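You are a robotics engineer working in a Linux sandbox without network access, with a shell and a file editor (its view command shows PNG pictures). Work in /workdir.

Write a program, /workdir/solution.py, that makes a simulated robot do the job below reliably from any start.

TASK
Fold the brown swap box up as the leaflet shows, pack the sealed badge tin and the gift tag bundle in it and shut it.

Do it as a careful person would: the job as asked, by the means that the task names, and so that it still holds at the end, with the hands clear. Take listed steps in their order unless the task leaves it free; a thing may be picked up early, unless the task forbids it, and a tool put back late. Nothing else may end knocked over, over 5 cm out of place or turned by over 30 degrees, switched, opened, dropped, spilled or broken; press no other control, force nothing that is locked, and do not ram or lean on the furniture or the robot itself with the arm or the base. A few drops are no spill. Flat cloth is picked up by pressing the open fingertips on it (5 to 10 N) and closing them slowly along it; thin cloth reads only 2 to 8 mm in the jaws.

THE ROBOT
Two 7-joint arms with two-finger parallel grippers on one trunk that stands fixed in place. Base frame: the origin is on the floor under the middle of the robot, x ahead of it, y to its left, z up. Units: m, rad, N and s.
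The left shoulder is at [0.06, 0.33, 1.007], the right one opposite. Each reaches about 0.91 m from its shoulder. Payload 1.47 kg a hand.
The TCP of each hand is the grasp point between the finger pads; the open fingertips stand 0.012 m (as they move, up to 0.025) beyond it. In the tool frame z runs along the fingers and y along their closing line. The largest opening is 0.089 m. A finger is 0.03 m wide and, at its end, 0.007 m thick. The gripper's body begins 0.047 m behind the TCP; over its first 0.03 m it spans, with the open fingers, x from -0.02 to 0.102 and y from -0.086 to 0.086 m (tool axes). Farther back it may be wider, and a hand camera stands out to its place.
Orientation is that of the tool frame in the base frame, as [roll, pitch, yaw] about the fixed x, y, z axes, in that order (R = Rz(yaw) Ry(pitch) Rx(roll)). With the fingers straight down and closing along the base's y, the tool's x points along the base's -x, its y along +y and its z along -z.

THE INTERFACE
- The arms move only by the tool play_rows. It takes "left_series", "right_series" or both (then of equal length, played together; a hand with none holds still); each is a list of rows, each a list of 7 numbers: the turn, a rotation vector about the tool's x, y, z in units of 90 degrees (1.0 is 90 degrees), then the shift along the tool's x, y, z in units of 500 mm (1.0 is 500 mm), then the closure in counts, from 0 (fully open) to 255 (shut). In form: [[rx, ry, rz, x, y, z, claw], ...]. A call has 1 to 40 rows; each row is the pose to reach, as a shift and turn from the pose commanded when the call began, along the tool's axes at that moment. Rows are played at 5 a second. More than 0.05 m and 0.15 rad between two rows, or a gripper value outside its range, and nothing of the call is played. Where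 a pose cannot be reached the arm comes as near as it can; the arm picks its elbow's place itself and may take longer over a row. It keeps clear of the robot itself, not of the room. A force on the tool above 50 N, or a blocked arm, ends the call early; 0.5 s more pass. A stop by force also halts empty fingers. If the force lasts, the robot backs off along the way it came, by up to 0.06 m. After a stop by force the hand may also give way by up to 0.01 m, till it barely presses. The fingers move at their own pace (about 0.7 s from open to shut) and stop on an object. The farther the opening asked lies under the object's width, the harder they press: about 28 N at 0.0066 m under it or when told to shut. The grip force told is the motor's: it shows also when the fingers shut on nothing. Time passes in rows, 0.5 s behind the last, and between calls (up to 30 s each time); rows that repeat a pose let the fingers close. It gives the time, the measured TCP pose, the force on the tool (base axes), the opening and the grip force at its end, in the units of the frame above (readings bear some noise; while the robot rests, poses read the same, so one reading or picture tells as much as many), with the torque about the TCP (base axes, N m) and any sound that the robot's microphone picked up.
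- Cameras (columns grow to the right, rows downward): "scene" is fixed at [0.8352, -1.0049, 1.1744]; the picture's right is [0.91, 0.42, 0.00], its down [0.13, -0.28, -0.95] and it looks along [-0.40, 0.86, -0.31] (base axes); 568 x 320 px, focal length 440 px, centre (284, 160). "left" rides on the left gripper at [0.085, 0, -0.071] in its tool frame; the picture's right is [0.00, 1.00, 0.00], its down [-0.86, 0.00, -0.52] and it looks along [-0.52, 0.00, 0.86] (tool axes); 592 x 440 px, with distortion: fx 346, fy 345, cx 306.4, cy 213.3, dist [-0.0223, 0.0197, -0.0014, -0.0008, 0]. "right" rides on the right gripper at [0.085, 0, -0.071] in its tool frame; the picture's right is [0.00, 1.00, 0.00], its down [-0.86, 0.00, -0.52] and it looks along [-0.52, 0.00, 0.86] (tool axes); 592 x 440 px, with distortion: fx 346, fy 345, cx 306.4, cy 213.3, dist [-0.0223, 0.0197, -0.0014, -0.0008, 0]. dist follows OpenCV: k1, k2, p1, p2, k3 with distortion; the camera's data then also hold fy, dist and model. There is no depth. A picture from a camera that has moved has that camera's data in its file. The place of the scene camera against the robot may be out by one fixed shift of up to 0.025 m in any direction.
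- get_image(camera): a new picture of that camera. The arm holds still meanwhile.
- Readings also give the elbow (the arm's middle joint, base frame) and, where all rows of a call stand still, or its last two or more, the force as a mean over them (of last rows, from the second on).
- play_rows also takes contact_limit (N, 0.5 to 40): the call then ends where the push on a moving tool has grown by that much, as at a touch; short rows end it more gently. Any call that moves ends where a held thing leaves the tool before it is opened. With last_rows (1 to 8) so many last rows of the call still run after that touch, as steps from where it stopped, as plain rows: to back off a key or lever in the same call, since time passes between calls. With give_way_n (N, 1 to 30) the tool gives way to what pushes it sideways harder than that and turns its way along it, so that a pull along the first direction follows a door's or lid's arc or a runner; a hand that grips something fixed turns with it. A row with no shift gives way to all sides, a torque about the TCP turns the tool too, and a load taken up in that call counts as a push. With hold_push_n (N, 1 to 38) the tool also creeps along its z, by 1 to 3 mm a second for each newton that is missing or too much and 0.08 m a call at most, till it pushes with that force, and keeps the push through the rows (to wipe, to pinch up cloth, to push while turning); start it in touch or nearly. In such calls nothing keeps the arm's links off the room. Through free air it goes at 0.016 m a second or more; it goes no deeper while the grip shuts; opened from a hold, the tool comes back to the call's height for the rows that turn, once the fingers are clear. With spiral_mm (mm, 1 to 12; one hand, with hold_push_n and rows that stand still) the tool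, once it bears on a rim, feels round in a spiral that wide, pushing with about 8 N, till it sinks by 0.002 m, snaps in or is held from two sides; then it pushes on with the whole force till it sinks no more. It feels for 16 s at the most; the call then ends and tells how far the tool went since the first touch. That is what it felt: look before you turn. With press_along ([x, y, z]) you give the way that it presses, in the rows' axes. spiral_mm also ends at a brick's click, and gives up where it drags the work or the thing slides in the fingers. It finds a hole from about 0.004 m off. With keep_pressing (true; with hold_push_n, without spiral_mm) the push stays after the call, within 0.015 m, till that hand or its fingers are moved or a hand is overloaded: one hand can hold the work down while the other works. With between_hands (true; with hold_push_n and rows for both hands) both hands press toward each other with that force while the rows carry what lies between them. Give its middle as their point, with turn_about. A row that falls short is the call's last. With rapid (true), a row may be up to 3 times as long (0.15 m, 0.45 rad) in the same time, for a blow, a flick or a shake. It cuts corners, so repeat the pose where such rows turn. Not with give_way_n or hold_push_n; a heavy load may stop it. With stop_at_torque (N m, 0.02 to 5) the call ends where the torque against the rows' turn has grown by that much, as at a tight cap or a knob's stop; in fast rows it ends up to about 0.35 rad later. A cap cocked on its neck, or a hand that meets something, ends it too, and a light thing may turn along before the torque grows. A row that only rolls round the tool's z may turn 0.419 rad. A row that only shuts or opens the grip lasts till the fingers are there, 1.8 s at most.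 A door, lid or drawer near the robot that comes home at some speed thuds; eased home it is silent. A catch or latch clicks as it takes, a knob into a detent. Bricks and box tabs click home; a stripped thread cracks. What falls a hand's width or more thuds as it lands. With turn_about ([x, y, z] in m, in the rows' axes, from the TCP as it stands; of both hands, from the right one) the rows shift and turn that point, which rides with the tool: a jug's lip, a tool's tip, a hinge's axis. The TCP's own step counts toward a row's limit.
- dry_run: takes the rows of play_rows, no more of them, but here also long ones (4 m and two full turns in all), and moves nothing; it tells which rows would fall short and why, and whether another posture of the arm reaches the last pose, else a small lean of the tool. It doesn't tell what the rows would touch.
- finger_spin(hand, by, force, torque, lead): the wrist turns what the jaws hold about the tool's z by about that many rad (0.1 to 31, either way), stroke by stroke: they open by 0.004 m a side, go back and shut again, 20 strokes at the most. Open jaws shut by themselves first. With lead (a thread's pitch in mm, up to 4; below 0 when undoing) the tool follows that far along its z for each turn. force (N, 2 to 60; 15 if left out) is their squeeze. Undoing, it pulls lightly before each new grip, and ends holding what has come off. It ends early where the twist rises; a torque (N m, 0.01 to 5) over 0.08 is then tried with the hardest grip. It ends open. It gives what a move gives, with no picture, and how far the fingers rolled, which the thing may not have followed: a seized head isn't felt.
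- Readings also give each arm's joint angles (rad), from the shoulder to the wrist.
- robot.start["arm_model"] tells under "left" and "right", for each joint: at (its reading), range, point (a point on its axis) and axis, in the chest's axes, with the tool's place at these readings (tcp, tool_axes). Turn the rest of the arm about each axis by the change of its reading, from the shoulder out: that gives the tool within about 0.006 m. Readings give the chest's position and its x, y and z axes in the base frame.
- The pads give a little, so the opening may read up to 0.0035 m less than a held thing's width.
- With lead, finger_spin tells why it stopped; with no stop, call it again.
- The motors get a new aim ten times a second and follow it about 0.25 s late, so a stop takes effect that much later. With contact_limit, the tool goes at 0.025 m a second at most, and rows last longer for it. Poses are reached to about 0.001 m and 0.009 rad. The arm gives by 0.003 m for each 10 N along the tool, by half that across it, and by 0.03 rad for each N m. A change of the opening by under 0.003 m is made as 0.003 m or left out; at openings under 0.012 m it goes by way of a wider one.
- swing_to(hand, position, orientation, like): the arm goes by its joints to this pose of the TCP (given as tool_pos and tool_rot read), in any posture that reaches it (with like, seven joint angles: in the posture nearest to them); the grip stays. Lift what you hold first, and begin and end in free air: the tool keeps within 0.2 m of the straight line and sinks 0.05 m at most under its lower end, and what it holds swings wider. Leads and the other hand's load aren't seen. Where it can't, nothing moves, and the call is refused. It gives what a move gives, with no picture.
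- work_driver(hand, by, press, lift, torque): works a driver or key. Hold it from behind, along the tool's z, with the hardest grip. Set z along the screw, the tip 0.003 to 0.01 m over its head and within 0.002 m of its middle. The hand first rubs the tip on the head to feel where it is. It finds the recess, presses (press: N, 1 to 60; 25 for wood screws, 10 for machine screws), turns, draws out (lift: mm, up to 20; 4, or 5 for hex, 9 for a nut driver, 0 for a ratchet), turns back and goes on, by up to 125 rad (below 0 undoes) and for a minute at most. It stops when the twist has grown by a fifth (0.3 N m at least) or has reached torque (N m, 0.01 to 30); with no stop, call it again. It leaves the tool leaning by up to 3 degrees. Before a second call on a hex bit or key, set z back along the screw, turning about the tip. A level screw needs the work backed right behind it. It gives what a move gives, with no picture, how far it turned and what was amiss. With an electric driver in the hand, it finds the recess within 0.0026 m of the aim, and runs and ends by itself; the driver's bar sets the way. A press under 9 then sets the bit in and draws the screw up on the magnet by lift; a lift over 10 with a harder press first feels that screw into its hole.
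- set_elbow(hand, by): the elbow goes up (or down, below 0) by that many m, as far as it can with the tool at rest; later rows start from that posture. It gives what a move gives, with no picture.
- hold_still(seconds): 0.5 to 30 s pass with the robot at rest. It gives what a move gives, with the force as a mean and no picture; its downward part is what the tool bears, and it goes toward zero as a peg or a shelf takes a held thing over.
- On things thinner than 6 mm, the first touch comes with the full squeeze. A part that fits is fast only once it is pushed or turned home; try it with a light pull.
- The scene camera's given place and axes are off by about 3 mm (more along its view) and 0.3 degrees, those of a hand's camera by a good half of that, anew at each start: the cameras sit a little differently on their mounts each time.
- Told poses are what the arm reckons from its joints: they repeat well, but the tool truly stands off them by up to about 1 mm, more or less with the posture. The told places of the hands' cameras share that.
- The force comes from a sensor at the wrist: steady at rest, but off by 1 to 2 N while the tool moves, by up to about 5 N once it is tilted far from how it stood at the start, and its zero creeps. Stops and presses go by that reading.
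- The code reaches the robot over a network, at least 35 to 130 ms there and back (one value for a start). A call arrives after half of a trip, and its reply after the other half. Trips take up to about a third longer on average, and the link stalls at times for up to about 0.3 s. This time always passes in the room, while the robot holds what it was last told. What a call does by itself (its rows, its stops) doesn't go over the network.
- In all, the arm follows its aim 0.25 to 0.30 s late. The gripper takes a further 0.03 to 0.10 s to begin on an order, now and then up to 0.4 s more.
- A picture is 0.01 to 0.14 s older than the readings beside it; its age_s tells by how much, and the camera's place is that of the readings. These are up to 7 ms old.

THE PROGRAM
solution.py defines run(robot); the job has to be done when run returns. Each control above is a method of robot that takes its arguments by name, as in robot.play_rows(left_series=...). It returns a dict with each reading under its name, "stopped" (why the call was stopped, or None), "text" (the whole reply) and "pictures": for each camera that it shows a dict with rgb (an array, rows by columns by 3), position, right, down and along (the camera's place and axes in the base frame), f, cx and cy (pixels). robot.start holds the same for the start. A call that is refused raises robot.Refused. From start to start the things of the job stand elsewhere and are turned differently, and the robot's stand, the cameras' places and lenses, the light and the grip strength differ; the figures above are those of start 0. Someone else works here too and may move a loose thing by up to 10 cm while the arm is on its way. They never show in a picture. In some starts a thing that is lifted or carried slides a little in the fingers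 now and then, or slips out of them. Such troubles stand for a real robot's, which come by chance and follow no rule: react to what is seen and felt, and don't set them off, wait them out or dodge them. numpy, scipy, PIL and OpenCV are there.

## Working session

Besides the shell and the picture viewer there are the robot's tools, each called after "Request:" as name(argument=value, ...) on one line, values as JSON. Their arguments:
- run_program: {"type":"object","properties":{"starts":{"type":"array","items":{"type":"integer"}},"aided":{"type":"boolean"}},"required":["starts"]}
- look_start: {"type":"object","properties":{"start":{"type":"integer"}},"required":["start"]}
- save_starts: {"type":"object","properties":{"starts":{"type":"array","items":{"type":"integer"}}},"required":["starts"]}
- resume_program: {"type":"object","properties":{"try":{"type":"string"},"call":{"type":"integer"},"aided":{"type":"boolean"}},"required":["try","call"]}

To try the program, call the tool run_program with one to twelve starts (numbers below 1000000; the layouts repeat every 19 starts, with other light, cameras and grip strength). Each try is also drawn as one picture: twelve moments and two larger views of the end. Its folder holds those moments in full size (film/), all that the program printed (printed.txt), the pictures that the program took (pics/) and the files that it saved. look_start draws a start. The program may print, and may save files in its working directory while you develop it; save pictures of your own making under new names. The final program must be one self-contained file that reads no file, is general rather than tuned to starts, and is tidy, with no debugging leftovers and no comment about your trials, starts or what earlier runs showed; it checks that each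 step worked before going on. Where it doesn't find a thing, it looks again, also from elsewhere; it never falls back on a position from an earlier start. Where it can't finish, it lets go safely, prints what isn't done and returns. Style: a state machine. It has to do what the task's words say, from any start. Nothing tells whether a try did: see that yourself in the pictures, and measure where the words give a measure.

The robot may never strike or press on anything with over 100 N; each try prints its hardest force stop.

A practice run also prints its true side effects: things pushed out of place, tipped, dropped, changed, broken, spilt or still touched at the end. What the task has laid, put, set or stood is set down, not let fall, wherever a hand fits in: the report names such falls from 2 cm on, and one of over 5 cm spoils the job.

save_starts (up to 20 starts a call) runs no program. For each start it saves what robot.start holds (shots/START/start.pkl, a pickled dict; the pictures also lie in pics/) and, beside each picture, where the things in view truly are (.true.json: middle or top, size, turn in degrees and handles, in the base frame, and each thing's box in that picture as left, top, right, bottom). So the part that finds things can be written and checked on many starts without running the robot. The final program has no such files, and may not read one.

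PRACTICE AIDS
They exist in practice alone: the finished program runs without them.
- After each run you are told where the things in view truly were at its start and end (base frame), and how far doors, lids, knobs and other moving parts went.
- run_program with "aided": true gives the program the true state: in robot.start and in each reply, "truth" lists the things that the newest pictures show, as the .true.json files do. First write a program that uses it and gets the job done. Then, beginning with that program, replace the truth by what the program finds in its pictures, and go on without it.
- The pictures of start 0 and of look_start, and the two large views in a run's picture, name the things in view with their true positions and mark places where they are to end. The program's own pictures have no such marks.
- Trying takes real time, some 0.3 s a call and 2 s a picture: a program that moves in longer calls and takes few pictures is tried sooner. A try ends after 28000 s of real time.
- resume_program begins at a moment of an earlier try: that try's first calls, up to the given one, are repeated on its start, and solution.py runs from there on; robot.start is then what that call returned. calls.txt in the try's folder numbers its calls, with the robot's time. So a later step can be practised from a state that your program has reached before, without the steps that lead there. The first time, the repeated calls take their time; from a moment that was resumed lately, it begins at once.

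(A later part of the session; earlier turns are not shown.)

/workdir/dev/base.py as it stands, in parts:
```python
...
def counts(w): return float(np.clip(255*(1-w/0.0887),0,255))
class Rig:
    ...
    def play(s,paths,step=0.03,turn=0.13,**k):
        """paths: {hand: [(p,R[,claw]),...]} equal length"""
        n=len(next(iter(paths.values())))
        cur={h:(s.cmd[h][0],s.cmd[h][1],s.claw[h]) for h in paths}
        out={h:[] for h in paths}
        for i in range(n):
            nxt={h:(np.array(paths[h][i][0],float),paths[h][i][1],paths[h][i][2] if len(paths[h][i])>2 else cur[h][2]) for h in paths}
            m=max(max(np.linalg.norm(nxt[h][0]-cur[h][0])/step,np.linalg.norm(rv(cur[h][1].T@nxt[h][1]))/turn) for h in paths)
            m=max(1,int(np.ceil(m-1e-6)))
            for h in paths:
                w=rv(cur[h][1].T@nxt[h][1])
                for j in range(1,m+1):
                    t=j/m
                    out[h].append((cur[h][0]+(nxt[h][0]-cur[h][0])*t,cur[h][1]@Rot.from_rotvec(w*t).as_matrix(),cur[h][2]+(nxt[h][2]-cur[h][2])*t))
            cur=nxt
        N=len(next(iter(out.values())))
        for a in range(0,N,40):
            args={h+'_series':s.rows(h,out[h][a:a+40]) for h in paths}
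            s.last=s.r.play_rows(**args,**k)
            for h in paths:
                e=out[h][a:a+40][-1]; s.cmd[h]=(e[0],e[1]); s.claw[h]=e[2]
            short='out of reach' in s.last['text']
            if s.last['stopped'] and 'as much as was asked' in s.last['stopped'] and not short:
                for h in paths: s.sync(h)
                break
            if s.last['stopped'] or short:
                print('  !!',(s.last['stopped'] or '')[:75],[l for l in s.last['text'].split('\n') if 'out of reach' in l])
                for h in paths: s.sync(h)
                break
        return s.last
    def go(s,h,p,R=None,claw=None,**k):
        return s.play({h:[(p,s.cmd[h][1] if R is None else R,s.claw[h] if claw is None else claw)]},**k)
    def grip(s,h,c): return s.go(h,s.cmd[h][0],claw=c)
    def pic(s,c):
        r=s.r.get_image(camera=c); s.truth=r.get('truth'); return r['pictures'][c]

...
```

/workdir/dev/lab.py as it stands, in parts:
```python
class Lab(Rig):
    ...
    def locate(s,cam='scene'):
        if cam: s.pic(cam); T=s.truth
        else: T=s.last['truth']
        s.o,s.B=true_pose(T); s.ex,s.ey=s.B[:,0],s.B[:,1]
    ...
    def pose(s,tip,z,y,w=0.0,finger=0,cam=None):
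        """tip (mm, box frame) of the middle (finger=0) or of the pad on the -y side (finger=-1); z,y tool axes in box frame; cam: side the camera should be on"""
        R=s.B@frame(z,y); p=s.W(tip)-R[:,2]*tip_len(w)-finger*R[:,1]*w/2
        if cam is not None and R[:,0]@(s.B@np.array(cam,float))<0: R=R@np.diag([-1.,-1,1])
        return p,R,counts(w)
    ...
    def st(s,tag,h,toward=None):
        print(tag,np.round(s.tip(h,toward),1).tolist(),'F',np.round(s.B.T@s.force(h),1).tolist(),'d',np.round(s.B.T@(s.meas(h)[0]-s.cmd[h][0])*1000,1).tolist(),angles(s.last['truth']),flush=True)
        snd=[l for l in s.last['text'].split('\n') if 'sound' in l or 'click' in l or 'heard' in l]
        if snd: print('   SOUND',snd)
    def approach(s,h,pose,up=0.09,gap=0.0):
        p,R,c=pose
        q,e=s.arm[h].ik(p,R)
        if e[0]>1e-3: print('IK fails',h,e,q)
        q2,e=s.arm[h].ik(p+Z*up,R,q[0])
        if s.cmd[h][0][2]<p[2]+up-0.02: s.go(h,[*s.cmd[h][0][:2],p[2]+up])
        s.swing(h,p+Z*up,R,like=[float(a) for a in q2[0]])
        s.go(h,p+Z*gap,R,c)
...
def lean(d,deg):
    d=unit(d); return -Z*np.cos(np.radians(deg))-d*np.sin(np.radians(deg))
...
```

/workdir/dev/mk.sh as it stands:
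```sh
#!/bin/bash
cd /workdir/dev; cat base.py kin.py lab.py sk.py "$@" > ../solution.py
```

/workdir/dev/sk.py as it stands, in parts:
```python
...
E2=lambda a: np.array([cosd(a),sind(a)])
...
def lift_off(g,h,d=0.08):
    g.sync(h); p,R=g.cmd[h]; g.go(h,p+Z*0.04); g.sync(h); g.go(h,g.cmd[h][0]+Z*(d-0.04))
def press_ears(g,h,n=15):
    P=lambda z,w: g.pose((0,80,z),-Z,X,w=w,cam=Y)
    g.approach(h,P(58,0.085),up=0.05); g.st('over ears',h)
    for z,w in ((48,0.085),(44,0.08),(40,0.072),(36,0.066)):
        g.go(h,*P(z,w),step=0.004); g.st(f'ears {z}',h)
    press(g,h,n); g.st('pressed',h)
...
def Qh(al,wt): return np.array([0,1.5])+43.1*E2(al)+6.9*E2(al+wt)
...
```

```bash
cd /workdir/dev; cat >> sk.py <<'E'
def front_up5(g,h,cam=X):
    n=-Y; hinge=n*76.5
    def P(s,z,phi,w=0.03,f=-1): return g.pose(hinge+n*s+Z*z,lean(n,phi),-n,w=w,finger=f,cam=cam)
    def on(al,roll,r,w,phi=None):
        t=al+roll; q=Qh(al,np.interp(roll,[0,60,150],[0,10,12]))+r*E2(t)+1.5*E2(t-90)
        return P(q[0],q[1],90-t if phi is None else phi,w)
    g.go(h,*P(100,26,30)); g.play({h:[P(100,6,30),P(80,6,30),P(72,12,28),on(5,58,19,0.03)]},step=0.008)
    g.play({h:[on(5,58,19,w) for w in (0.02,0.01,0.003)]}); g.grip(h,255); g.st('grip',h,n)
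    def ong(al,roll): p,R,c=on(al,roll,19,0.003); return p,R,255
    g.play({h:[ong(t,np.interp(t,[5,45,92],[58,50,15])) for t in np.linspace(10,92,9)]}); g.st('fw',h,n)
    g.play({h:[ong(t,r) for t,r in ((80,20),(65,25),(50,30))]}); g.st('return',h,n)
    p,R=g.cmd[h]; g.grip(h,counts(0.05)); g.go(h,p-R[:,2]*0.05,R,0); g.st('away',h,n)
def apex(g,h,cam=X,r=9):
    n=-Y; hinge=n*76.5
    def at(al,wt,t,phi,over=0):
        q=Qh(al,wt)+r*E2(t)+1.5*E2(t-90)-6*E2(180-phi)+over*E2(270-phi)
        return g.pose(hinge+n*q[0]+Z*q[1],lean(n,phi),-n,cam=cam)
    p,R,c=at(25,0,55,50); g.go(h,p+Z*0.05+g.B@n*0.02,R,c); g.go(h,p,R,c); g.st('start',h)
    g.play({h:[at(*a) for a in ((45,0,75,50),(60,0,92,48),(75,2,110,45),(90,4,128,40))]},step=0.005); g.st('fw',h)
    for a in ((92,8,150,30,1),(92,20,155,25,3),(92,40,160,20,4),(92,60,170,10,4),(92,80,180,0,4),(92,90,180,0,6)):
        g.go(h,*at(*a),step=0.002); g.st(f'at {a}',h)
    g.play({h:[at(*a) for a in ((90,50,160,20,-2),(80,40,140,30,-4),(60,35,120,35,-6),(40,35,100,40,-15))]}); g.st('off',h)
E
cat > e24.py <<'E'
def run(robot):
    g=Lab(robot); g.locate()
    front_up5(g,'right')
    g.go('right',g.cmd['right'][0]+g.B@np.array([0,-0.06,0.03]))
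    lift_off(g,'left'); g.locate(); press_ears(g,'left',20); g.pic('left')
    g.locate(None)
    apex(g,'right')
    g.pic('scene')
E
./mk.sh e24.py
```

```text
(no output)
```

Request:
resume_program(try="026_start10", call=112, aided=true)

```text
start 10: the program ran to its end; ended at 247 s after 33 calls; force stops 0; side effects: swap box right side is still touched; swap box right back ear is still touched; swap box left back ear is still touched; picture: runs/033_start10/film.png
truly, at the start (base frame, m): brown swap box middle [0.553, 0.015, 0.736], turned -22.0 degrees; sealed badge tin middle [0.817, 0.031, 0.743], turned -119.0 degrees; brown swap box inside top [0.554, 0.016, 0.738], turned -22.0 degrees; gift tag bundle middle [0.451, 0.208, 0.743], turned -78.0 degrees; brown swap box left lid wing middle [0.544, 0.228, 0.736], turned to 0.0 degrees (shut 90.0, open 0.0); brown swap box left back ear middle [0.499, 0.142, 0.736], turned to 0.0 degrees (shut 90.0, open 0.0); brown swap box inner wall middle [0.498, -0.122, 0.736], turned to 0.0 degrees (shut 90.0, open 0.0); brown swap box wall top middle [0.507, -0.099, 0.736], turned to 0.0 degrees (shut 90.0, open 0.0); brown swap box front wall middle [0.517, -0.076, 0.736], turned to -0.0 degrees (shut 90.0, open 0.0); brown swap box lid middle [0.625, 0.192, 0.736], turned to 0.0 degrees (shut 90.0, open 0.0); brown swap box lid flap middle [0.658, 0.274, 0.736], turned to 0.0 degrees (shut 90.0, open 0.0); brown swap box left front ear middle [0.425, -0.042, 0.736], turned to -0.0 degrees (shut 90.0, open 0.0); brown swap box back wall middle [0.59, 0.106, 0.736], turned to -0.0 degrees (shut 90.0, open 0.0); brown swap box right front ear middle [0.607, -0.115, 0.736], turned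 to -0.0 degrees (shut 90.0, open 0.0); brown swap box left side middle [0.462, 0.051, 0.736], turned to 0.0 degrees (shut 90.0, open 0.0); tape measure case middle [0.319, 0.007, 0.771], turned -30.0 degrees
truly, at the end (base frame, m): brown swap box middle [0.561, 0.02, 0.736], turned -23.0 degrees; sealed badge tin middle [0.817, 0.031, 0.743], turned -119.0 degrees; brown swap box inside top [0.561, 0.022, 0.738], turned -23.0 degrees; gift tag bundle middle [0.451, 0.208, 0.743], turned -78.0 degrees; brown swap box back wall middle [0.599, 0.111, 0.737], turned to 0.0 degrees (shut 90.0, open 0.0); brown swap box inner wall middle [0.521, -0.072, 0.798], turned to 26.5 degrees (shut 90.0, open 0.0); brown swap box right back ear middle [0.637, 0.069, 0.757], turned to 87.1 degrees (shut 90.0, open 0.0); brown swap box wall top middle [0.52, -0.075, 0.774], turned to 24.5 degrees (shut 90.0, open 0.0); brown swap box left back ear middle [0.543, 0.11, 0.757], turned to 85.5 degrees (shut 90.0, open 0.0); brown swap box front wall middle [0.525, -0.063, 0.754], turned to 51.6 degrees (shut 90.0, open 0.0); brown swap box right front ear middle [0.577, -0.065, 0.757], turned to 92.7 degrees (shut 90.0, open 0.0); brown swap box right side middle [0.63, -0.009, 0.758], turned to 92.1 degrees (shut 90.0, open 0.0); brown swap box left side middle [0.491, 0.05, 0.758], turned to 92.1 degrees (shut 90.0, open 0.0); brown swap box lid middle [0.636, 0.196, 0.737], turned to -0.1 degrees (shut 90.0, open 0.0); brown swap box right lid wing middle [0.718, 0.164, 0.737], turned to 0.0 degrees (shut 90.0, open 0.0); brown swap box left lid wing middle [0.556, 0.233, 0.737], turned to 0.0 degrees (shut 90.0, open 0.0)
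truly, parts that move: brown swap box left lid wing turns from 90 (shut) to 0 (open) degrees: 0 at the start, 0 to 0 on the way, 0 at the end; brown swap box left back ear turns from 90 (shut) to 0 (open) degrees: 0 at the start, 0 to 85.5 on the way, 85.5 at the end; brown swap box inner wall turns from 90 (shut) to 0 (open) degrees: 0 at the start, 0 to 44.2 on the way, 26.5 at the end; brown swap box wall top turns from 90 (shut) to 0 (open) degrees: 0 at the start, -0.2 to 54 on the way, 24.5 at the end; brown swap box front wall turns from 90 (shut) to 0 (open) degrees: -0 at the start, -0 to 91.3 on the way, 51.6 at the end; brown swap box lid turns from 90 (shut) to 0 (open) degrees: 0 at the start, -0.1 to 0 on the way, -0.1 at the end; brown swap box lid flap turns from 90 (shut) to 0 (open) degrees: 0 at the start, 0 to 0 on the way, 0 at the end; brown swap box left front ear turns from 90 (shut) to 0 (open) degrees: -0 at the start, -0 to 92.2 on the way, 92.2 at the end
80 RBE=81 FW=10 WT=8 IW=44 |562,15,-23
fw [2.3, -72.7, 69.8] F [0.7, -3.6, -6.7] d [2.4, -2.1, -0.3] LS=67 RS=64 LFE=92 RFE=93 LBE=80 RBE=81 FW=91 IW=15 BW=1 |562,14,-23 tilt 1 z 0.738
return [1.8, -110.5, 60.1] F [2.4, 4.9, -7.2] d [1.7, 2.4, 1.5] LS=67 RS=64 LFE=76 RFE=77 LBE=80 RBE=81 FW=56 IW=23 |562,14,-24 tilt 1 z 0.737
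away [1.2, -165.5, 113.6] F [0.2, 0.5, 0.3] d [1.2, 0.5, 1.0] LS=67 RS=64 LFE=76 RFE=77 LBE=80 RBE=81 FW=44 IW=21 |562,13,-24
over ears [-0.5, 79.6, 59.2] F [-0.2, -0.2, 0.8] d [-0.5, -0.4, 1.2] LS=67 RS=64 RFE=77 LBE=80 RBE=81 FW=43 IW=21 |558,15,-24
ears 48 [0.3, 79.9, 50.0] F [-0.4, -0.3, 3.6] d [0.3, -0.1, 2.0] LS=67 RS=66 RFE=77 LBE=80 RBE=80 FW=43 IW=21 |558,15,-24
ears 44 [0.5, 79.7, 46.0] F [-0.2, 0.1, 3.9] d [0.4, -0.3, 2.8] LS=74 RS=72 RFE=77 LBE=80 RBE=81 FW=43 IW=21 |558,15,-24
ears 40 [0.6, 80.1, 42.7] F [-0.4, 0.1, 3.8] d [0.5, 0.2, 2.6] LS=79 RS=77 RFE=77 LBE=80 RBE=80 FW=43 IW=21 |558,15,-24
ears 36 [0.3, 79.9, 38.2] F [-0.4, 0.2, 4.4] d [0.2, -0.2, 2.6] LS=85 RS=83 LFE=80 RFE=78 LBE=80 RBE=81 IW=21 |558,15,-24
pressed [2.3, 79.6, 19.4] F [0.3, -0.3, 8.8] d [0.0, 0.0, 0.0] LS=92 RS=92 LFE=88 RFE=88 LBE=82 RBE=82 IW=21 |558,15,-24
start [1.1, -131.4, 24.7] F [0.6, 0.5, 0.2] d [1.1, 0.6, 0.1] LS=92 RS=92 LFE=88 RFE=88 LBE=80 RBE=81 FW=40 IW=21 |558,15,-24
fw [0.9, -77.0, 56.5] F [-0.6, -2.7, 1.1] d [0.9, -0.7, 0.8] LS=92 RS=92 LFE=90 RFE=90 LBE=80 RBE=81 FW=90 WT=3 IW=24 BW=1 |558,15,-24 tilt 1 z 0.738
at (92, 8, 150, 30, 1) [0.6, -72.8, 53.7] F [-0.6, -4.2, 1.3] d [0.5, -1.3, 0.4] LS=92 RS=92 LFE=90 RFE=90 LBE=83 RBE=84 FW=91 WT=8 IW=31 |559,18,-24
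at (92, 20, 155, 25, 3) [1.4, -70.8, 53.3] F [0.0, -6.4, 4.2] d [1.4, -1.8, 2.5] LS=92 RS=92 LFE=90 RFE=90 LBE=83 RBE=85 FW=91 WT=11 IW=35 |560,19,-23
at (92, 40, 160, 20, 4) [1.9, -67.9, 53.3] F [-1.0, -6.9, 8.1] d [1.9, -1.4, 4.8] LS=92 RS=92 LFE=92 RFE=93 LBE=85 RBE=87 FW=91 WT=14 IW=40 |561,20,-23
at (92, 60, 170, 10, 4) [2.1, -65.8, 52.8] F [-1.4, -6.8, 10.8] d [2.0, -0.4, 7.0] LS=92 RS=92 LFE=92 RFE=93 LBE=85 RBE=87 FW=91 WT=23 IW=43 |561,20,-23
at (92, 80, 180, 0, 4) [2.2, -63.2, 51.1] F [-0.7, -4.7, 12.5] d [2.1, 1.8, 8.0] LS=92 RS=92 LFE=92 RFE=93 LBE=85 RBE=87 FW=91 WT=43 IW=43 |561,20,-23
at (92, 90, 180, 0, 6) [2.0, -62.1, 49.5] F [-0.6, -3.8, 13.3] d [1.9, 2.7, 9.6] LS=92 RS=92 LFE=92 RFE=93 LBE=85 RBE=87 FW=91 WT=54 IW=39 |561,20,-23
off [0.6, -124.8, 53.4] F [0.2, 0.4, 0.2] d [0.6, 0.7, 0.8] LS=92 RS=92 LFE=92 RFE=93 LBE=86 RBE=87 FW=52 WT=24 IW=26 |561,20,-23
```

```bash
cd /workdir/dev; cat >> sk.py <<'E'
def roll4(g,h,cam=X,r=27):
    n=-Y; hinge=n*76.5
    def P(q,phi,w,f=1): return g.pose(hinge+n*q[0]+Z*q[1],lean(n,phi),-n,w=w,finger=f,cam=cam)
    def at(al,t,zo=31):
        wt=np.interp(t-al,[40,70,90,130],[24,45,60,80])
        c=Qh(al,wt)+r*E2(t)+1.5*E2(t-90)
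        if t<165:
            phi=45; k=np.clip((180-phi-t)/15,0,1)
            return P(c-6*k*E2(180-phi),phi,0.042)
        v=np.array([2,zo])-c
        return P(c,np.degrees(np.arctan2(-v[1],v[0])),np.linalg.norm(v)/1000)
    p,R,c=at(35,80); g.go(h,p+Z*0.04,R,c); g.go(h,p,R,c); g.st('start',h,-n)
    for al,t in ((55,105),(72,125),(88,145),(91,160),(91,175),(91,190),(91,205),(91,220)):
        g.go(h,*at(al,t),step=0.005); g.st(f'at {al} {t}',h,-n)
    for w,z in ((.022,26),(.017,23),(.013,21),(0.010,20)):
        g.go(h,*P((1.5,z),0,w,-1),step=0.005); g.st(f'pinch {w}',h,n); print(g.last[h+'_width'])
    g.grip(h,255); g.st('shut',h,n); print(g.last[h+'_width'])
E
cat > e25.py <<'E'
def run(robot):
    g=Lab(robot); g.locate('left')
    roll4(g,'right')
    g.pic('scene'); g.pic('right'); g.pic('left')
E
./mk.sh e25.py; tail -3 ../runs/033_start10/calls.txt
```

```text
143 244.2 s play_rows
144 246.4 s play_rows
145 246.5 s get_image
```

Request:
resume_program(try="033_start10", call=145, aided=true)

```text
start 10: the program ran to its end; ended at 267 s after 19 calls; force stops 0; side effects: swap box front is still touched; swap box inner is still touched; swap box right side is still touched; swap box right back ear is still touched; swap box left back ear is still touched; picture: runs/034_start10/film.png
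truly, at the start (base frame, m): brown swap box middle [0.553, 0.015, 0.736], turned -22.0 degrees; sealed badge tin middle [0.817, 0.031, 0.743], turned -119.0 degrees; brown swap box inside top [0.554, 0.016, 0.738], turned -22.0 degrees; gift tag bundle middle [0.451, 0.208, 0.743], turned -78.0 degrees; brown swap box left lid wing middle [0.544, 0.228, 0.736], turned to 0.0 degrees (shut 90.0, open 0.0); brown swap box left back ear middle [0.499, 0.142, 0.736], turned to 0.0 degrees (shut 90.0, open 0.0); brown swap box inner wall middle [0.498, -0.122, 0.736], turned to 0.0 degrees (shut 90.0, open 0.0); brown swap box wall top middle [0.507, -0.099, 0.736], turned to 0.0 degrees (shut 90.0, open 0.0); brown swap box front wall middle [0.517, -0.076, 0.736], turned to -0.0 degrees (shut 90.0, open 0.0); brown swap box lid middle [0.625, 0.192, 0.736], turned to 0.0 degrees (shut 90.0, open 0.0); brown swap box lid flap middle [0.658, 0.274, 0.736], turned to 0.0 degrees (shut 90.0, open 0.0); brown swap box left front ear middle [0.425, -0.042, 0.736], turned to -0.0 degrees (shut 90.0, open 0.0); brown swap box back wall middle [0.59, 0.106, 0.736], turned to -0.0 degrees (shut 90.0, open 0.0); brown swap box right front ear middle [0.607, -0.115, 0.736], turned to -0.0 degrees (shut 90.0, open 0.0); brown swap box left side middle [0.462, 0.051, 0.736], turned to 0.0 degrees (shut 90.0, open 0.0); tape measure case middle [0.319, 0.007, 0.771], turned -30.0 degrees
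truly, at the end (base frame, m): brown swap box middle [0.561, 0.02, 0.736], turned -23.0 degrees; sealed badge tin middle [0.817, 0.031, 0.743], turned -119.0 degrees; brown swap box inside top [0.562, 0.022, 0.738], turned -23.0 degrees; gift tag bundle middle [0.451, 0.208, 0.743], turned -78.0 degrees; brown swap box wall top middle [0.532, -0.047, 0.781], turned to 64.5 degrees (shut 90.0, open 0.0); brown swap box inner wall middle [0.533, -0.044, 0.761], turned to 115.2 degrees (shut 90.0, open 0.0); brown swap box front wall middle [0.531, -0.05, 0.758], turned to 90.3 degrees (shut 90.0, open 0.0); brown swap box back wall middle [0.6, 0.11, 0.737], turned to 0.0 degrees (shut 90.0, open 0.0); brown swap box right back ear middle [0.637, 0.068, 0.757], turned to 87.3 degrees (shut 90.0, open 0.0); brown swap box right front ear middle [0.577, -0.066, 0.757], turned to 89.8 degrees (shut 90.0, open 0.0); brown swap box left back ear middle [0.543, 0.109, 0.757], turned to 85.6 degrees (shut 90.0, open 0.0); brown swap box right side middle [0.63, -0.01, 0.758], turned to 92.1 degrees (shut 90.0, open 0.0); brown swap box left side middle [0.491, 0.05, 0.758], turned to 92.1 degrees (shut 90.0, open 0.0); brown swap box lid middle [0.636, 0.196, 0.737], turned to -0.0 degrees (shut 90.0, open 0.0); brown swap box right lid wing middle [0.718, 0.164, 0.737], turned to 0.0 degrees (shut 90.0, open 0.0); brown swap box left lid wing middle [0.556, 0.233, 0.737], turned to 0.0 degrees (shut 90.0, open 0.0)
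truly, parts that move: brown swap box left lid wing turns from 90 (shut) to 0 (open) degrees: 0 at the start, 0 to 0 on the way, 0 at the end; brown swap box left back ear turns from 90 (shut) to 0 (open) degrees: 0 at the start, 0 to 85.6 on the way, 85.6 at the end; brown swap box inner wall turns from 90 (shut) to 0 (open) degrees: 0 at the start, 0 to 115.2 on the way, 115.2 at the end; brown swap box wall top turns from 90 (shut) to 0 (open) degrees: 0 at the start, -0.2 to 67.9 on the way, 64.5 at the end; brown swap box front wall turns from 90 (shut) to 0 (open) degrees: -0 at the start, -0 to 91.3 on the way, 90.3 at the end; brown swap box lid turns from 90 (shut) to 0 (open) degrees: 0 at the start, -0.1 to 0 on the way, -0 at the end; brown swap box lid flap turns from 90 (shut) to 0 (open) degrees: 0 at the start, 0 to 0 on the way, 0 at the end; brown swap box left front ear turns from 90 (shut) to 0 (open) degrees: -0 at the start, -0 to 92.2 on the way, 89.8 at the end
start [0.3, -125.0, 54.8] F [0.1, 0.4, 0.3] d [0.3, 0.3, 0.0] LS=92 RS=92 LFE=92 RFE=93 LBE=86 RBE=87 FW=52 WT=24 IW=26 |561,20,-23
at 55 105 [-0.3, -100.0, 66.2] F [0.4, 0.3, 0.5] d [-0.3, 0.2, 0.0] LS=92 RS=92 LFE=92 RFE=93 LBE=86 RBE=87 FW=55 WT=24 IW=26 |561,20,-23
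at 72 125 [0.2, -76.0, 69.9] F [0.4, -0.1, 0.2] d [0.1, 0.4, 0.4] LS=92 RS=92 LFE=92 RFE=93 LBE=86 RBE=87 FW=73 WT=26 IW=27 |561,20,-23
at 88 145 [-0.2, -52.6, 68.0] F [0.7, -0.1, 1.0] d [-0.2, 0.1, 0.6] LS=92 RS=92 LFE=92 RFE=93 LBE=86 RBE=87 FW=87 WT=29 IW=30 |561,20,-23
at 91 160 [0.4, -46.3, 62.0] F [-0.4, -1.1, 2.2] d [0.4, -0.5, 1.6] LS=92 RS=92 LFE=92 RFE=93 LBE=86 RBE=87 FW=91 WT=33 IW=34 |561,20,-23
at 91 175 [0.3, -42.7, 53.5] F [-0.7, -0.3, 2.1] d [0.3, 0.4, 1.1] LS=92 RS=92 LFE=92 RFE=93 LBE=86 RBE=87 FW=91 WT=42 IW=41 |561,20,-23
at 91 190 [0.1, -42.3, 45.4] F [-0.2, 0.4, 2.7] d [0.1, 0.3, 1.1] LS=92 RS=92 LFE=92 RFE=93 LBE=86 RBE=87 FW=91 WT=49 IW=49 |561,20,-23
at 91 205 [0.3, -44.2, 38.1] F [-0.4, 0.8, 3.5] d [0.3, 0.4, 1.6] LS=92 RS=92 LFE=92 RFE=93 LBE=86 RBE=87 FW=90 WT=57 IW=55 |561,20,-23
at 91 220 [0.5, -46.9, 31.7] F [-0.7, 0.9, 4.5] d [0.5, 0.5, 2.1] LS=92 RS=92 LFE=90 RFE=90 LBE=86 RBE=87 FW=90 WT=66 IW=59 |561,20,-23
pinch 0.022 [0.7, -78.0, 28.6] F [-0.5, 0.9, 5.0] d [0.7, 0.4, 2.6] LS=92 RS=92 LFE=90 RFE=90 LBE=86 RBE=87 FW=90 WT=68 IW=75 |561,20,-23
0.0229
  !! stopped in row 1 (right hand): the held thing left the tool; the commanded  []
pinch 0.017 [1.0, -78.2, 24.4] F [-0.4, 1.0, 3.1] d [0.0, 0.0, 0.0] LS=92 RS=92 LFE=90 RFE=90 LBE=86 RBE=87 FW=89 WT=67 IW=95 |561,20,-23
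0.0164
pinch 0.013 [0.8, -78.2, 21.9] F [1.5, 1.5, 2.5] d [0.8, -0.4, 0.9] LS=92 RS=92 LFE=90 RFE=90 LBE=86 RBE=87 FW=89 WT=64 IW=107 |561,20,-23
0.0128
pinch 0.01 [0.8, -77.9, 21.4] F [0.9, 1.4, 3.8] d [0.8, 0.6, 1.5] LS=92 RS=92 LFE=90 RFE=90 LBE=86 RBE=87 FW=90 WT=64 IW=112 |561,20,-23
0.0112
shut [0.7, -77.6, 21.0] F [0.8, -0.1, 3.1] d [0.7, 0.1, 1.0] LS=92 RS=92 LFE=90 RFE=90 LBE=86 RBE=87 FW=90 WT=64 IW=115 |561,20,-23
0.0092
```

```bash
cd /workdir/dev; python3 - <<'E'
s=open('sk.py').read()
s=s.replace("wt=np.interp(t-al,[40,70,90,130],[24,45,60,80])","wt=np.interp(t-al,[40,70,90,130],[24,50,75,115])")
s=s.replace("def at(al,t,zo=31):","def at(al,t):\n        zo=np.interp(t,[175,220],[31,26])")
s=s.replace("for w,z in ((.022,26),(.017,23),(.013,21),(0.010,20)):\n        g.go(h,*P((1.5,z),0,w,-1),step=0.005); g.st(f'pinch {w}',h,n); print(g.last[h+'_width'])\n    g.grip(h,255)","for w,z in ((.022,19),(.017,14),(.013,10),(0.010,7)):\n        g.go(h,*P((1.5,z),0,w,-1),step=0.005); g.st(f'pinch {w}',h,n); print(g.last[h+'_width'])\n    g.grip(h,255)")
open('sk.py','w').write(s)
s=open('base.py').read()
s=s.replace("print('  !!',(s.last['stopped'] or '')[:75],[l for l in s.last['text'].split('\\n') if 'out of reach' in l])","print('  !!',(s.last['stopped'] or '')[:60],*[l for l in s.last['text'].split('\\n') if 'out of reach' in l])")
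open('base.py','w').write(s)
E
cat >> e25.py <<'E'
    g.grip('right',counts(0.04)); g.st('open','right'); print(g.last['text'][-600:])
E
./mk.sh e25.py
```

```text
(no output)
```

Request:
resume_program(try="033_start10", call=145, aided=true)

```text
start 10: the program ran to its end; ended at 270 s after 20 calls; force stops 0; side effects: swap box inner is still touched; swap box right side is still touched; swap box right back ear is still touched; swap box left back ear is still touched; picture: runs/035_start10/film.png
truly, at the start (base frame, m): brown swap box middle [0.553, 0.015, 0.736], turned -22.0 degrees; sealed badge tin middle [0.817, 0.031, 0.743], turned -119.0 degrees; brown swap box inside top [0.554, 0.016, 0.738], turned -22.0 degrees; gift tag bundle middle [0.451, 0.208, 0.743], turned -78.0 degrees; brown swap box left lid wing middle [0.544, 0.228, 0.736], turned to 0.0 degrees (shut 90.0, open 0.0); brown swap box left back ear middle [0.499, 0.142, 0.736], turned to 0.0 degrees (shut 90.0, open 0.0); brown swap box inner wall middle [0.498, -0.122, 0.736], turned to 0.0 degrees (shut 90.0, open 0.0); brown swap box wall top middle [0.507, -0.099, 0.736], turned to 0.0 degrees (shut 90.0, open 0.0); brown swap box front wall middle [0.517, -0.076, 0.736], turned to -0.0 degrees (shut 90.0, open 0.0); brown swap box lid middle [0.625, 0.192, 0.736], turned to 0.0 degrees (shut 90.0, open 0.0); brown swap box lid flap middle [0.658, 0.274, 0.736], turned to 0.0 degrees (shut 90.0, open 0.0); brown swap box left front ear middle [0.425, -0.042, 0.736], turned to -0.0 degrees (shut 90.0, open 0.0); brown swap box back wall middle [0.59, 0.106, 0.736], turned to -0.0 degrees (shut 90.0, open 0.0); brown swap box right front ear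 middle [0.607, -0.115, 0.736], turned to -0.0 degrees (shut 90.0, open 0.0); brown swap box left side middle [0.462, 0.051, 0.736], turned to 0.0 degrees (shut 90.0, open 0.0); tape measure case middle [0.319, 0.007, 0.771], turned -30.0 degrees
truly, at the end (base frame, m): brown swap box middle [0.561, 0.02, 0.736], turned -23.0 degrees; sealed badge tin middle [0.817, 0.031, 0.743], turned -119.0 degrees; brown swap box inside top [0.561, 0.021, 0.738], turned -23.0 degrees; brown swap box inner wall middle [0.536, -0.038, 0.765], turned to 97.8 degrees (shut 90.0, open 0.0); brown swap box wall top middle [0.531, -0.05, 0.782], turned to 54.7 degrees (shut 90.0, open 0.0); brown swap box front wall middle [0.53, -0.052, 0.758], turned to 86.7 degrees (shut 90.0, open 0.0); brown swap box back wall middle [0.599, 0.11, 0.737], turned to 0.0 degrees (shut 90.0, open 0.0); brown swap box right back ear middle [0.637, 0.068, 0.757], turned to 87.3 degrees (shut 90.0, open 0.0); brown swap box right front ear middle [0.577, -0.067, 0.757], turned to 89.6 degrees (shut 90.0, open 0.0); brown swap box left back ear middle [0.543, 0.109, 0.757], turned to 85.5 degrees (shut 90.0, open 0.0); brown swap box right side middle [0.63, -0.01, 0.758], turned to 92.1 degrees (shut 90.0, open 0.0); brown swap box left side middle [0.491, 0.05, 0.758], turned to 92.1 degrees (shut 90.0, open 0.0); brown swap box lid middle [0.636, 0.196, 0.737], turned to -0.0 degrees (shut 90.0, open 0.0); brown swap box right lid wing middle [0.718, 0.163, 0.737], turned to 0.0 degrees (shut 90.0, open 0.0); brown swap box left lid wing middle [0.556, 0.233, 0.737], turned to 0.0 degrees (shut 90.0, open 0.0); brown swap box lid flap middle [0.671, 0.277, 0.737], turned to 0.0 degrees (shut 90.0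, open 0.0)
truly, parts that move: brown swap box left lid wing turns from 90 (shut) to 0 (open) degrees: 0 at the start, 0 to 0 on the way, 0 at the end; brown swap box left back ear turns from 90 (shut) to 0 (open) degrees: 0 at the start, 0 to 85.6 on the way, 85.5 at the end; brown swap box inner wall turns from 90 (shut) to 0 (open) degrees: 0 at the start, 0 to 114.3 on the way, 97.8 at the end; brown swap box wall top turns from 90 (shut) to 0 (open) degrees: 0 at the start, 0 to 65.6 on the way, 54.7 at the end; brown swap box front wall turns from 90 (shut) to 0 (open) degrees: -0 at the start, -0 to 90.7 on the way, 86.7 at the end; brown swap box lid turns from 90 (shut) to 0 (open) degrees: 0 at the start, -0.1 to 0 on the way, -0 at the end; brown swap box lid flap turns from 90 (shut) to 0 (open) degrees: 0 at the start, 0 to 0 on the way, 0 at the end; brown swap box left front ear turns from 90 (shut) to 0 (open) degrees: -0 at the start, -0 to -0 on the way, -0 at the end
.4, 68.6] F [0.3, -0.5, 0.5] d [0.8, -0.2, -0.9] LS=92 RS=92 RFE=93 LBE=86 RBE=87 FW=73 WT=27 IW=27 |561,20,-23
at 88 145 [0.6, -53.0, 67.0] F [0.3, -0.6, 0.2] d [0.6, -0.6, -0.2] LS=92 RS=92 RFE=93 LBE=86 RBE=87 FW=88 WT=29 IW=29 |561,20,-23
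at 91 160 [0.8, -46.4, 60.5] F [-0.4, -1.3, 2.5] d [0.7, -1.0, 0.4] LS=92 RS=92 RFE=93 LBE=86 RBE=87 FW=91 WT=35 IW=34 |561,20,-23
at 91 175 [1.4, -43.5, 51.4] F [-0.2, -0.8, 2.2] d [1.4, -0.6, 0.7] LS=92 RS=92 RFE=93 LBE=86 RBE=87 FW=91 WT=45 IW=42 |561,20,-23
at 91 190 [1.0, -40.8, 43.6] F [-0.6, -0.6, 2.9] d [1.0, 0.5, 1.1] LS=92 RS=92 RFE=93 LBE=86 RBE=87 FW=91 WT=52 IW=49 |561,20,-23
at 91 205 [1.2, -43.5, 34.7] F [0.0, -0.5, 3.9] d [1.2, 0.5, 1.4] LS=92 RS=92 RFE=93 LBE=86 RBE=87 FW=91 WT=62 IW=55 |561,20,-23
  !! stopped in row 2 (right hand): the held thing left the tool;
at 91 220 [1.0, -47.1, 26.7] F [0.5, 1.2, 3.4] d [0.0, 0.0, 0.0] LS=92 RS=92 RFE=90 LBE=86 RBE=87 FW=90 WT=64 IW=70 |561,20,-23
pinch 0.022 [1.0, -77.6, 23.0] F [0.2, -0.0, 6.2] d [1.0, 0.2, 4.0] LS=92 RS=92 RFE=90 LBE=86 RBE=87 FW=91 WT=65 IW=87 |561,20,-23
0.0216
  !! stopped in row 2 (right hand): the held thing left the tool;
pinch 0.017 [1.5, -77.7, 17.4] F [0.7, 1.3, 0.8] d [0.0, 0.0, 0.0] LS=92 RS=92 RFE=90 LBE=86 RBE=87 FW=90 WT=65 IW=102 |561,20,-23
0.0157
pinch 0.013 [1.1, -77.5, 13.0] F [1.0, -0.9, 4.8] d [1.2, 0.3, 3.0] LS=92 RS=92 RFE=90 LBE=86 RBE=87 FW=90 WT=66 IW=108 |561,20,-23
0.0128
  !! stopped in row 1 (right hand): the held thing left the tool;
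pinch 0.01 [1.0, -77.9, 9.5] F [1.1, 0.9, 0.6] d [0.0, 0.0, 0.0] LS=92 RS=92 RFE=90 LBE=86 RBE=87 FW=90 WT=66 IW=113 |561,20,-23
0.0101
shut [1.1, -78.0, 9.4] F [0.4, -0.4, 3.6] d [0.1, -0.5, -0.1] LS=92 RS=92 RFE=90 LBE=86 RBE=87 FW=90 WT=66 IW=114 |561,20,-23
0.0092
open [0.6, -72.1, 11.2] F [-0.8, 2.2, 0.7] d [-0.4, 0.8, 0.7] LS=92 RS=92 RFE=90 LBE=86 RBE=87 FW=87 WT=55 IW=98 |561,20,-23
 [0.436, 0.654, -0.01, 1.752, 0.01, 0.724, 1.573]
left_elbow: [0.2601, 0.2378, 1.207]
right_tool_pos: [0.5331, -0.0464, 0.77]
right_tool_rot: [-3.14, 0.0, -0.401]
right_wrist_force: [0.1, 2.4, 0.7]
right_mean force: [0.56, 1.46, 0.71]
right_ft_torque: [0.02, 0.06, 0.01]
right_width: 0.0403
right_gripper_force: 1.1
right_joint angles: [0.927, 0.592, -0.421, 1.892, 0.353, 0.728, 0.707]
right_elbow: [0.1991, -0.18, 1.2229]
right joints allow a turn about the tool's z of: [2.793, -4.538]
chest position: [-0.0002, 0.0001, 1.007]
chest axes: [[1.0, 0.0, 0.0002], [0.0, 1.0, 0.0], [-0.0002, 0.0, 1.0]]
```

```bash
cd /workdir/dev; python3 show.py 035 -s=-2: -n 2 -g 1.3 -z 1.3
```

```text
['200_right.png', '201_left.png']
```

View /workdir/pics/s.png

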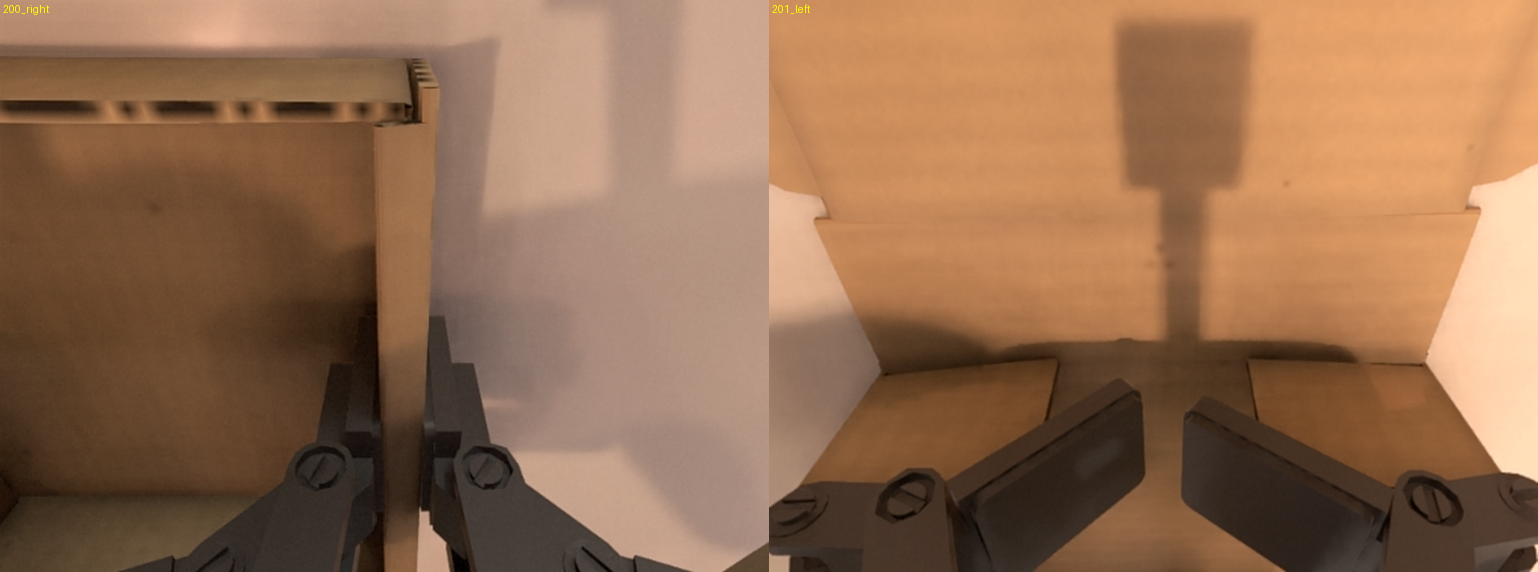

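```bash
cd /workdir/dev; cat > e26.py <<'E'
def run(robot):
    g=Lab(robot); g.claw['right']=255; g.claw['left']=counts(0.066); g.locate('scene')
    h='left'
    lift_off(g,h,0.1); g.pic('scene'); g.st('off',h)
    P=lambda z: g.pose((-48,-70,z),lean(-X+Y,40),X-Y,cam=-X-Y)
    g.approach(h,P(58),up=0.04); g.st('over',h)
    for z in (50,47,44,41,38,35,32):
        g.go(h,*P(z),step=0.003); g.st(f'{z}',h)
    g.pic('scene'); g.pic('right')
    g.go(h,*P(60)); g.st('up',h)
    g.grip('right',counts(0.04)); g.st('open','right')
E
./mk.sh e26.py; tail -5 ../runs/035_start10/calls.txt
```

```text
161 268.7 s play_rows
162 268.8 s get_image
163 268.8 s get_image
164 268.9 s get_image
165 270.2 s play_rows
```

Request:
resume_program(try="035_start10", call=164, aided=true)

```text
start 10: the program crashed; ended at 272 s after 5 calls; force stops 0; side effects: swap box front is still touched; swap box inner is still touched; picture: runs/036_start10/film.png
truly, at the start (base frame, m): brown swap box middle [0.553, 0.015, 0.736], turned -22.0 degrees; sealed badge tin middle [0.817, 0.031, 0.743], turned -119.0 degrees; brown swap box inside top [0.554, 0.016, 0.738], turned -22.0 degrees; gift tag bundle middle [0.451, 0.208, 0.743], turned -78.0 degrees; brown swap box left lid wing middle [0.544, 0.228, 0.736], turned to 0.0 degrees (shut 90.0, open 0.0); brown swap box left back ear middle [0.499, 0.142, 0.736], turned to 0.0 degrees (shut 90.0, open 0.0); brown swap box inner wall middle [0.498, -0.122, 0.736], turned to 0.0 degrees (shut 90.0, open 0.0); brown swap box wall top middle [0.507, -0.099, 0.736], turned to 0.0 degrees (shut 90.0, open 0.0); brown swap box front wall middle [0.517, -0.076, 0.736], turned to -0.0 degrees (shut 90.0, open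 0.0); brown swap box lid middle [0.625, 0.192, 0.736], turned to 0.0 degrees (shut 90.0, open 0.0); brown swap box lid flap middle [0.658, 0.274, 0.736], turned to 0.0 degrees (shut 90.0, open 0.0); brown swap box left front ear middle [0.425, -0.042, 0.736], turned to -0.0 degrees (shut 90.0, open 0.0); brown swap box back wall middle [0.59, 0.106, 0.736], turned to -0.0 degrees (shut 90.0, open 0.0); brown swap box right front ear middle [0.607, -0.115, 0.736], turned to -0.0 degrees (shut 90.0, open 0.0); brown swap box left side middle [0.462, 0.051, 0.736], turned to 0.0 degrees (shut 90.0, open 0.0); tape measure case middle [0.319, 0.007, 0.771], turned -30.0 degrees
truly, at the end (base frame, m): brown swap box middle [0.561, 0.02, 0.737], turned -23.0 degrees; sealed badge tin middle [0.817, 0.031, 0.743], turned -119.0 degrees; brown swap box inside top [0.562, 0.022, 0.738], turned -23.0 degrees; brown swap box inner wall middle [0.534, -0.044, 0.761], turned to 114.4 degrees (shut 90.0, open 0.0); brown swap box front wall middle [0.531, -0.05, 0.758], turned to 90.3 degrees (shut 90.0, open 0.0); brown swap box wall top middle [0.532, -0.047, 0.781], turned to 65.4 degrees (shut 90.0, open 0.0); brown swap box right front ear middle [0.577, -0.066, 0.757], turned to 89.7 degrees (shut 90.0, open 0.0); brown swap box right side middle [0.631, -0.009, 0.758], turned to 92.0 degrees (shut 90.0, open 0.0); brown swap box left side middle [0.491, 0.05, 0.758], turned to 91.9 degrees (shut 90.0, open 0.0); brown swap box right back ear middle [0.639, 0.071, 0.757], turned to 80.6 degrees (shut 90.0, open 0.0); brown swap box left back ear middle [0.544, 0.112, 0.757], turned to 79.9 degrees (shut 90.0, open 0.0); brown swap box back wall middle [0.6, 0.111, 0.737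], turned to -0.2 degrees (shut 90.0, open 0.0); brown swap box lid middle [0.636, 0.196, 0.737], turned to 0.0 degrees (shut 90.0, open 0.0); brown swap box right lid wing middle [0.718, 0.164, 0.737], turned to 0.0 degrees (shut 90.0, open 0.0); brown swap box left lid wing middle [0.556, 0.234, 0.737], turned to 0.0 degrees (shut 90.0, open 0.0); tape measure case middle [0.319, 0.007, 0.771], turned -30.0 degrees
truly, parts that move: brown swap box left lid wing turns from 90 (shut) to 0 (open) degrees: 0 at the start, 0 to 0 on the way, 0 at the end; brown swap box left back ear turns from 90 (shut) to 0 (open) degrees: 0 at the start, 0 to 85.6 on the way, 79.9 at the end; brown swap box inner wall turns from 90 (shut) to 0 (open) degrees: 0 at the start, 0 to 114.4 on the way, 114.4 at the end; brown swap box wall top turns from 90 (shut) to 0 (open) degrees: 0 at the start, 0 to 65.6 on the way, 65.4 at the end; brown swap box front wall turns from 90 (shut) to 0 (open) degrees: -0 at the start, -0 to 90.7 on the way, 90.3 at the end; brown swap box lid turns from 90 (shut) to 0 (open) degrees: 0 at the start, -0.1 to 0 on the way, 0 at the end; brown swap box lid flap turns from 90 (shut) to 0 (open) degrees: 0 at the start, 0 to 0 on the way, 0 at the end; brown swap box left front ear turns from 90 (shut) to 0 (open) degrees: -0 at the start, -0 to -0 on the way, -0 at the end
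off [0.5, 74.4, 98.1] F [-0.3, -0.5, 0.4] d [0.6, -0.1, 0.0] LS=92 RS=92 RFE=90 LBE=80 RBE=81 FW=90 WT=65 IW=114 |561,20,-23
Traceback (most recent call last):
  File "solution.py", line 380, in run
    g.approach(h,P(58),up=0.04); g.st('over',h)
    ~~~~~~~~~~^^^^^^^^^^^^^^^^^
  File "solution.py", line 168, in approach
    s.swing(h,p+Z*up,R,like=[float(a) for a in q2[0]])
    ~~~~~~~^^^^^^^^^^^^^^^^^^^^^^^^^^^^^^^^^^^^^^^^^^^
  File "solution.py", line 28, in swing
    s.last=s.r.swing_to(hand=h,position=[float(a) for a in p],orientation=rpy(R),**k); s.sync(h); return s.last
           ~~~~~~~~~~~~^^^^^^^^^^^^^^^^^^^^^^^^^^^^^^^^^^^^^^^^^^^^^^^^^^^^^^^^^^^^^^
Refused: it found no way there; nothing moved
```

```bash
cd /workdir/dev; cat > e26.py <<'E'
def run(robot):
    g=Lab(robot); g.claw['left']=counts(0.066); g.locate('scene')
    h='right'
    P=lambda y,z,w: g.pose((0,y,z),-Z,Y,w=w,cam=X)
    g.go(h,*P(-62,15,0.06)); g.go(h,*P(-62,40,0.08)); g.go(h,*P(-70,80,0.08)); g.st('up',h); g.go(h,*P(-92,80,0)); g.go(h,*P(-92,52,0))
    g.play({h:[P(-80,54,0),P(-72,50,0)]},step=0.004); g.st('on',h)
    for z in (46,42,38,34,30,26):
        g.go(h,*P(-72,z,0),step=0.003); g.st(f'{z}',h)
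    g.pic('right')
    lift_off(g,'left',0.1); g.pic('scene'); g.st('K off',h);  g.pic('right')
    g.go(h,*P(-72,22,0),step=0.003); g.st('more',h)
E
./mk.sh e26.py
```

```text
(no output)
```

Request:
resume_program(try="035_start10", call=165, aided=true)

```text
start 10: the program ran to its end; ended at 289 s after 19 calls; force stops 0; side effects: swap box inner is still touched; picture: runs/037_start10/film.png
truly, at the start (base frame, m): brown swap box middle [0.553, 0.015, 0.736], turned -22.0 degrees; sealed badge tin middle [0.817, 0.031, 0.743], turned -119.0 degrees; brown swap box inside top [0.554, 0.016, 0.738], turned -22.0 degrees; gift tag bundle middle [0.451, 0.208, 0.743], turned -78.0 degrees; brown swap box left lid wing middle [0.544, 0.228, 0.736], turned to 0.0 degrees (shut 90.0, open 0.0); brown swap box left back ear middle [0.499, 0.142, 0.736], turned to 0.0 degrees (shut 90.0, open 0.0); brown swap box inner wall middle [0.498, -0.122, 0.736], turned to 0.0 degrees (shut 90.0, open 0.0); brown swap box wall top middle [0.507, -0.099, 0.736], turned to 0.0 degrees (shut 90.0, open 0.0); brown swap box front wall middle [0.517, -0.076, 0.736], turned to -0.0 degrees (shut 90.0, open 0.0); brown swap box lid middle [0.625, 0.192, 0.736], turned to 0.0 degrees (shut 90.0, open 0.0); brown swap box lid flap middle [0.658, 0.274, 0.736], turned to 0.0 degrees (shut 90.0, open 0.0); brown swap box left front ear middle [0.425, -0.042, 0.736], turned to -0.0 degrees (shut 90.0, open 0.0); brown swap box back wall middle [0.59, 0.106, 0.736], turned to -0.0 degrees (shut 90.0, open 0.0); brown swap box right front ear middle [0.607, -0.115, 0.736], turned to -0.0 degrees (shut 90.0, open 0.0); brown swap box left side middle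 [0.462, 0.051, 0.736], turned to 0.0 degrees (shut 90.0, open 0.0); tape measure case middle [0.319, 0.007, 0.771], turned -30.0 degrees
truly, at the end (base frame, m): brown swap box middle [0.562, 0.023, 0.736], turned -21.0 degrees; sealed badge tin middle [0.817, 0.031, 0.743], turned -119.0 degrees; brown swap box inside top [0.563, 0.024, 0.738], turned -21.0 degrees; gift tag bundle middle [0.451, 0.208, 0.743], turned -78.0 degrees; brown swap box inner wall middle [0.535, -0.045, 0.779], turned to 78.3 degrees (shut 90.0, open 0.0); brown swap box wall top middle [0.527, -0.066, 0.778], turned to 45.2 degrees (shut 90.0, open 0.0); brown swap box front wall middle [0.53, -0.058, 0.756], turned to 62.2 degrees (shut 90.0, open 0.0); brown swap box right front ear middle [0.58, -0.064, 0.757], turned to 88.9 degrees (shut 90.0, open 0.0); brown swap box right back ear middle [0.639, 0.076, 0.757], turned to 79.2 degrees (shut 90.0, open 0.0); brown swap box left back ear middle [0.542, 0.114, 0.757], turned to 80.1 degrees (shut 90.0, open 0.0); brown swap box right side middle [0.633, -0.005, 0.758], turned to 92.1 degrees (shut 90.0, open 0.0); brown swap box left side middle [0.492, 0.051, 0.758], turned to 92.1 degrees (shut 90.0, open 0.0); brown swap box back wall middle [0.598, 0.114, 0.737], turned to 0.0 degrees (shut 90.0, open 0.0); brown swap box lid middle [0.632, 0.201, 0.737], turned to -0.0 degrees (shut 90.0, open 0.0); brown swap box right lid wing middle [0.715, 0.171, 0.737], turned to 0.0 degrees (shut 90.0, open 0.0); brown swap box left lid wing middle [0.551, 0.236, 0.737], turned to 0.0 degrees (shut 90.0, open 0.0)
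truly, parts that move: brown swap box left lid wing turns from 90 (shut) to 0 (open) degrees: 0 at the start, 0 to 0 on the way, 0 at the end; brown swap box left back ear turns from 90 (shut) to 0 (open) degrees: 0 at the start, 0 to 85.7 on the way, 80.1 at the end; brown swap box inner wall turns from 90 (shut) to 0 (open) degrees: 0 at the start, 0 to 114.3 on the way, 78.3 at the end; brown swap box wall top turns from 90 (shut) to 0 (open) degrees: 0 at the start, 0 to 65.6 on the way, 45.2 at the end; brown swap box front wall turns from 90 (shut) to 0 (open) degrees: -0 at the start, -0 to 90.2 on the way, 62.2 at the end; brown swap box lid turns from 90 (shut) to 0 (open) degrees: 0 at the start, 0 to 0 on the way, -0 at the end; brown swap box lid flap turns from 90 (shut) to 0 (open) degrees: 0 at the start, 0 to 0 on the way, 0 at the end; brown swap box left front ear turns from 90 (shut) to 0 (open) degrees: -0 at the start, -0 to -0 on the way, -0 at the end
up [0.2, -70.4, 79.9] F [0.2, -0.1, 0.4] d [0.2, -0.4, -0.1] LS=92 RS=92 RFE=88 LBE=86 RBE=87 FW=52 WT=37 IW=65 |561,20,-23
on [0.6, -72.7, 49.4] F [0.2, -0.2, 1.1] d [0.5, -0.8, -0.6] LS=92 RS=92 RFE=89 LBE=86 RBE=87 FW=62 WT=42 IW=73 |561,20,-23
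46 [0.7, -72.8, 46.2] F [0.6, -0.3, 1.8] d [0.6, -1.0, 0.2] LS=92 RS=92 RFE=89 LBE=86 RBE=87 FW=61 WT=44 IW=78 |561,20,-23
42 [0.6, -72.8, 45.6] F [-1.2, -2.1, 7.5] d [0.6, -0.9, 3.6] LS=92 RS=92 RFE=89 LBE=86 RBE=87 FW=60 WT=45 IW=78 |561,20,-23
38 [0.7, -72.6, 45.4] F [-3.7, -5.4, 15.3] d [0.6, -0.8, 7.4] LS=92 RS=92 RFE=89 LBE=86 RBE=87 FW=61 WT=45 IW=78 |561,20,-23
34 [0.9, -72.2, 45.2] F [-6.0, -8.1, 22.4] d [0.9, -0.3, 11.2] LS=92 RS=92 RFE=89 LBE=86 RBE=87 FW=61 WT=45 IW=78 |561,20,-23
30 [1.2, -71.6, 44.9] F [-7.5, -8.9, 28.8] d [1.2, 0.1, 14.9] LS=92 RS=92 RFE=89 LBE=86 RBE=87 FW=61 WT=45 IW=78 |561,20,-23
26 [1.4, -71.4, 44.8] F [-10.1, -12.7, 36.5] d [1.3, 0.4, 18.8] LS=92 RS=92 RFE=89 LBE=86 RBE=87 FW=61 WT=45 IW=78 |561,20,-23
K off [3.5, -67.5, 44.9] F [-4.7, -5.3, 32.7] d [3.4, 4.0, 18.9] LS=92 RS=92 RFE=89 LBE=80 RBE=79 FW=62 WT=45 IW=78 |562,23,-21
more [3.5, -67.2, 44.8] F [-6.3, -7.4, 37.9] d [3.3, 4.3, 22.8] LS=92 RS=92 RFE=89 LBE=80 RBE=79 FW=62 WT=45 IW=78 |562,23,-21
```

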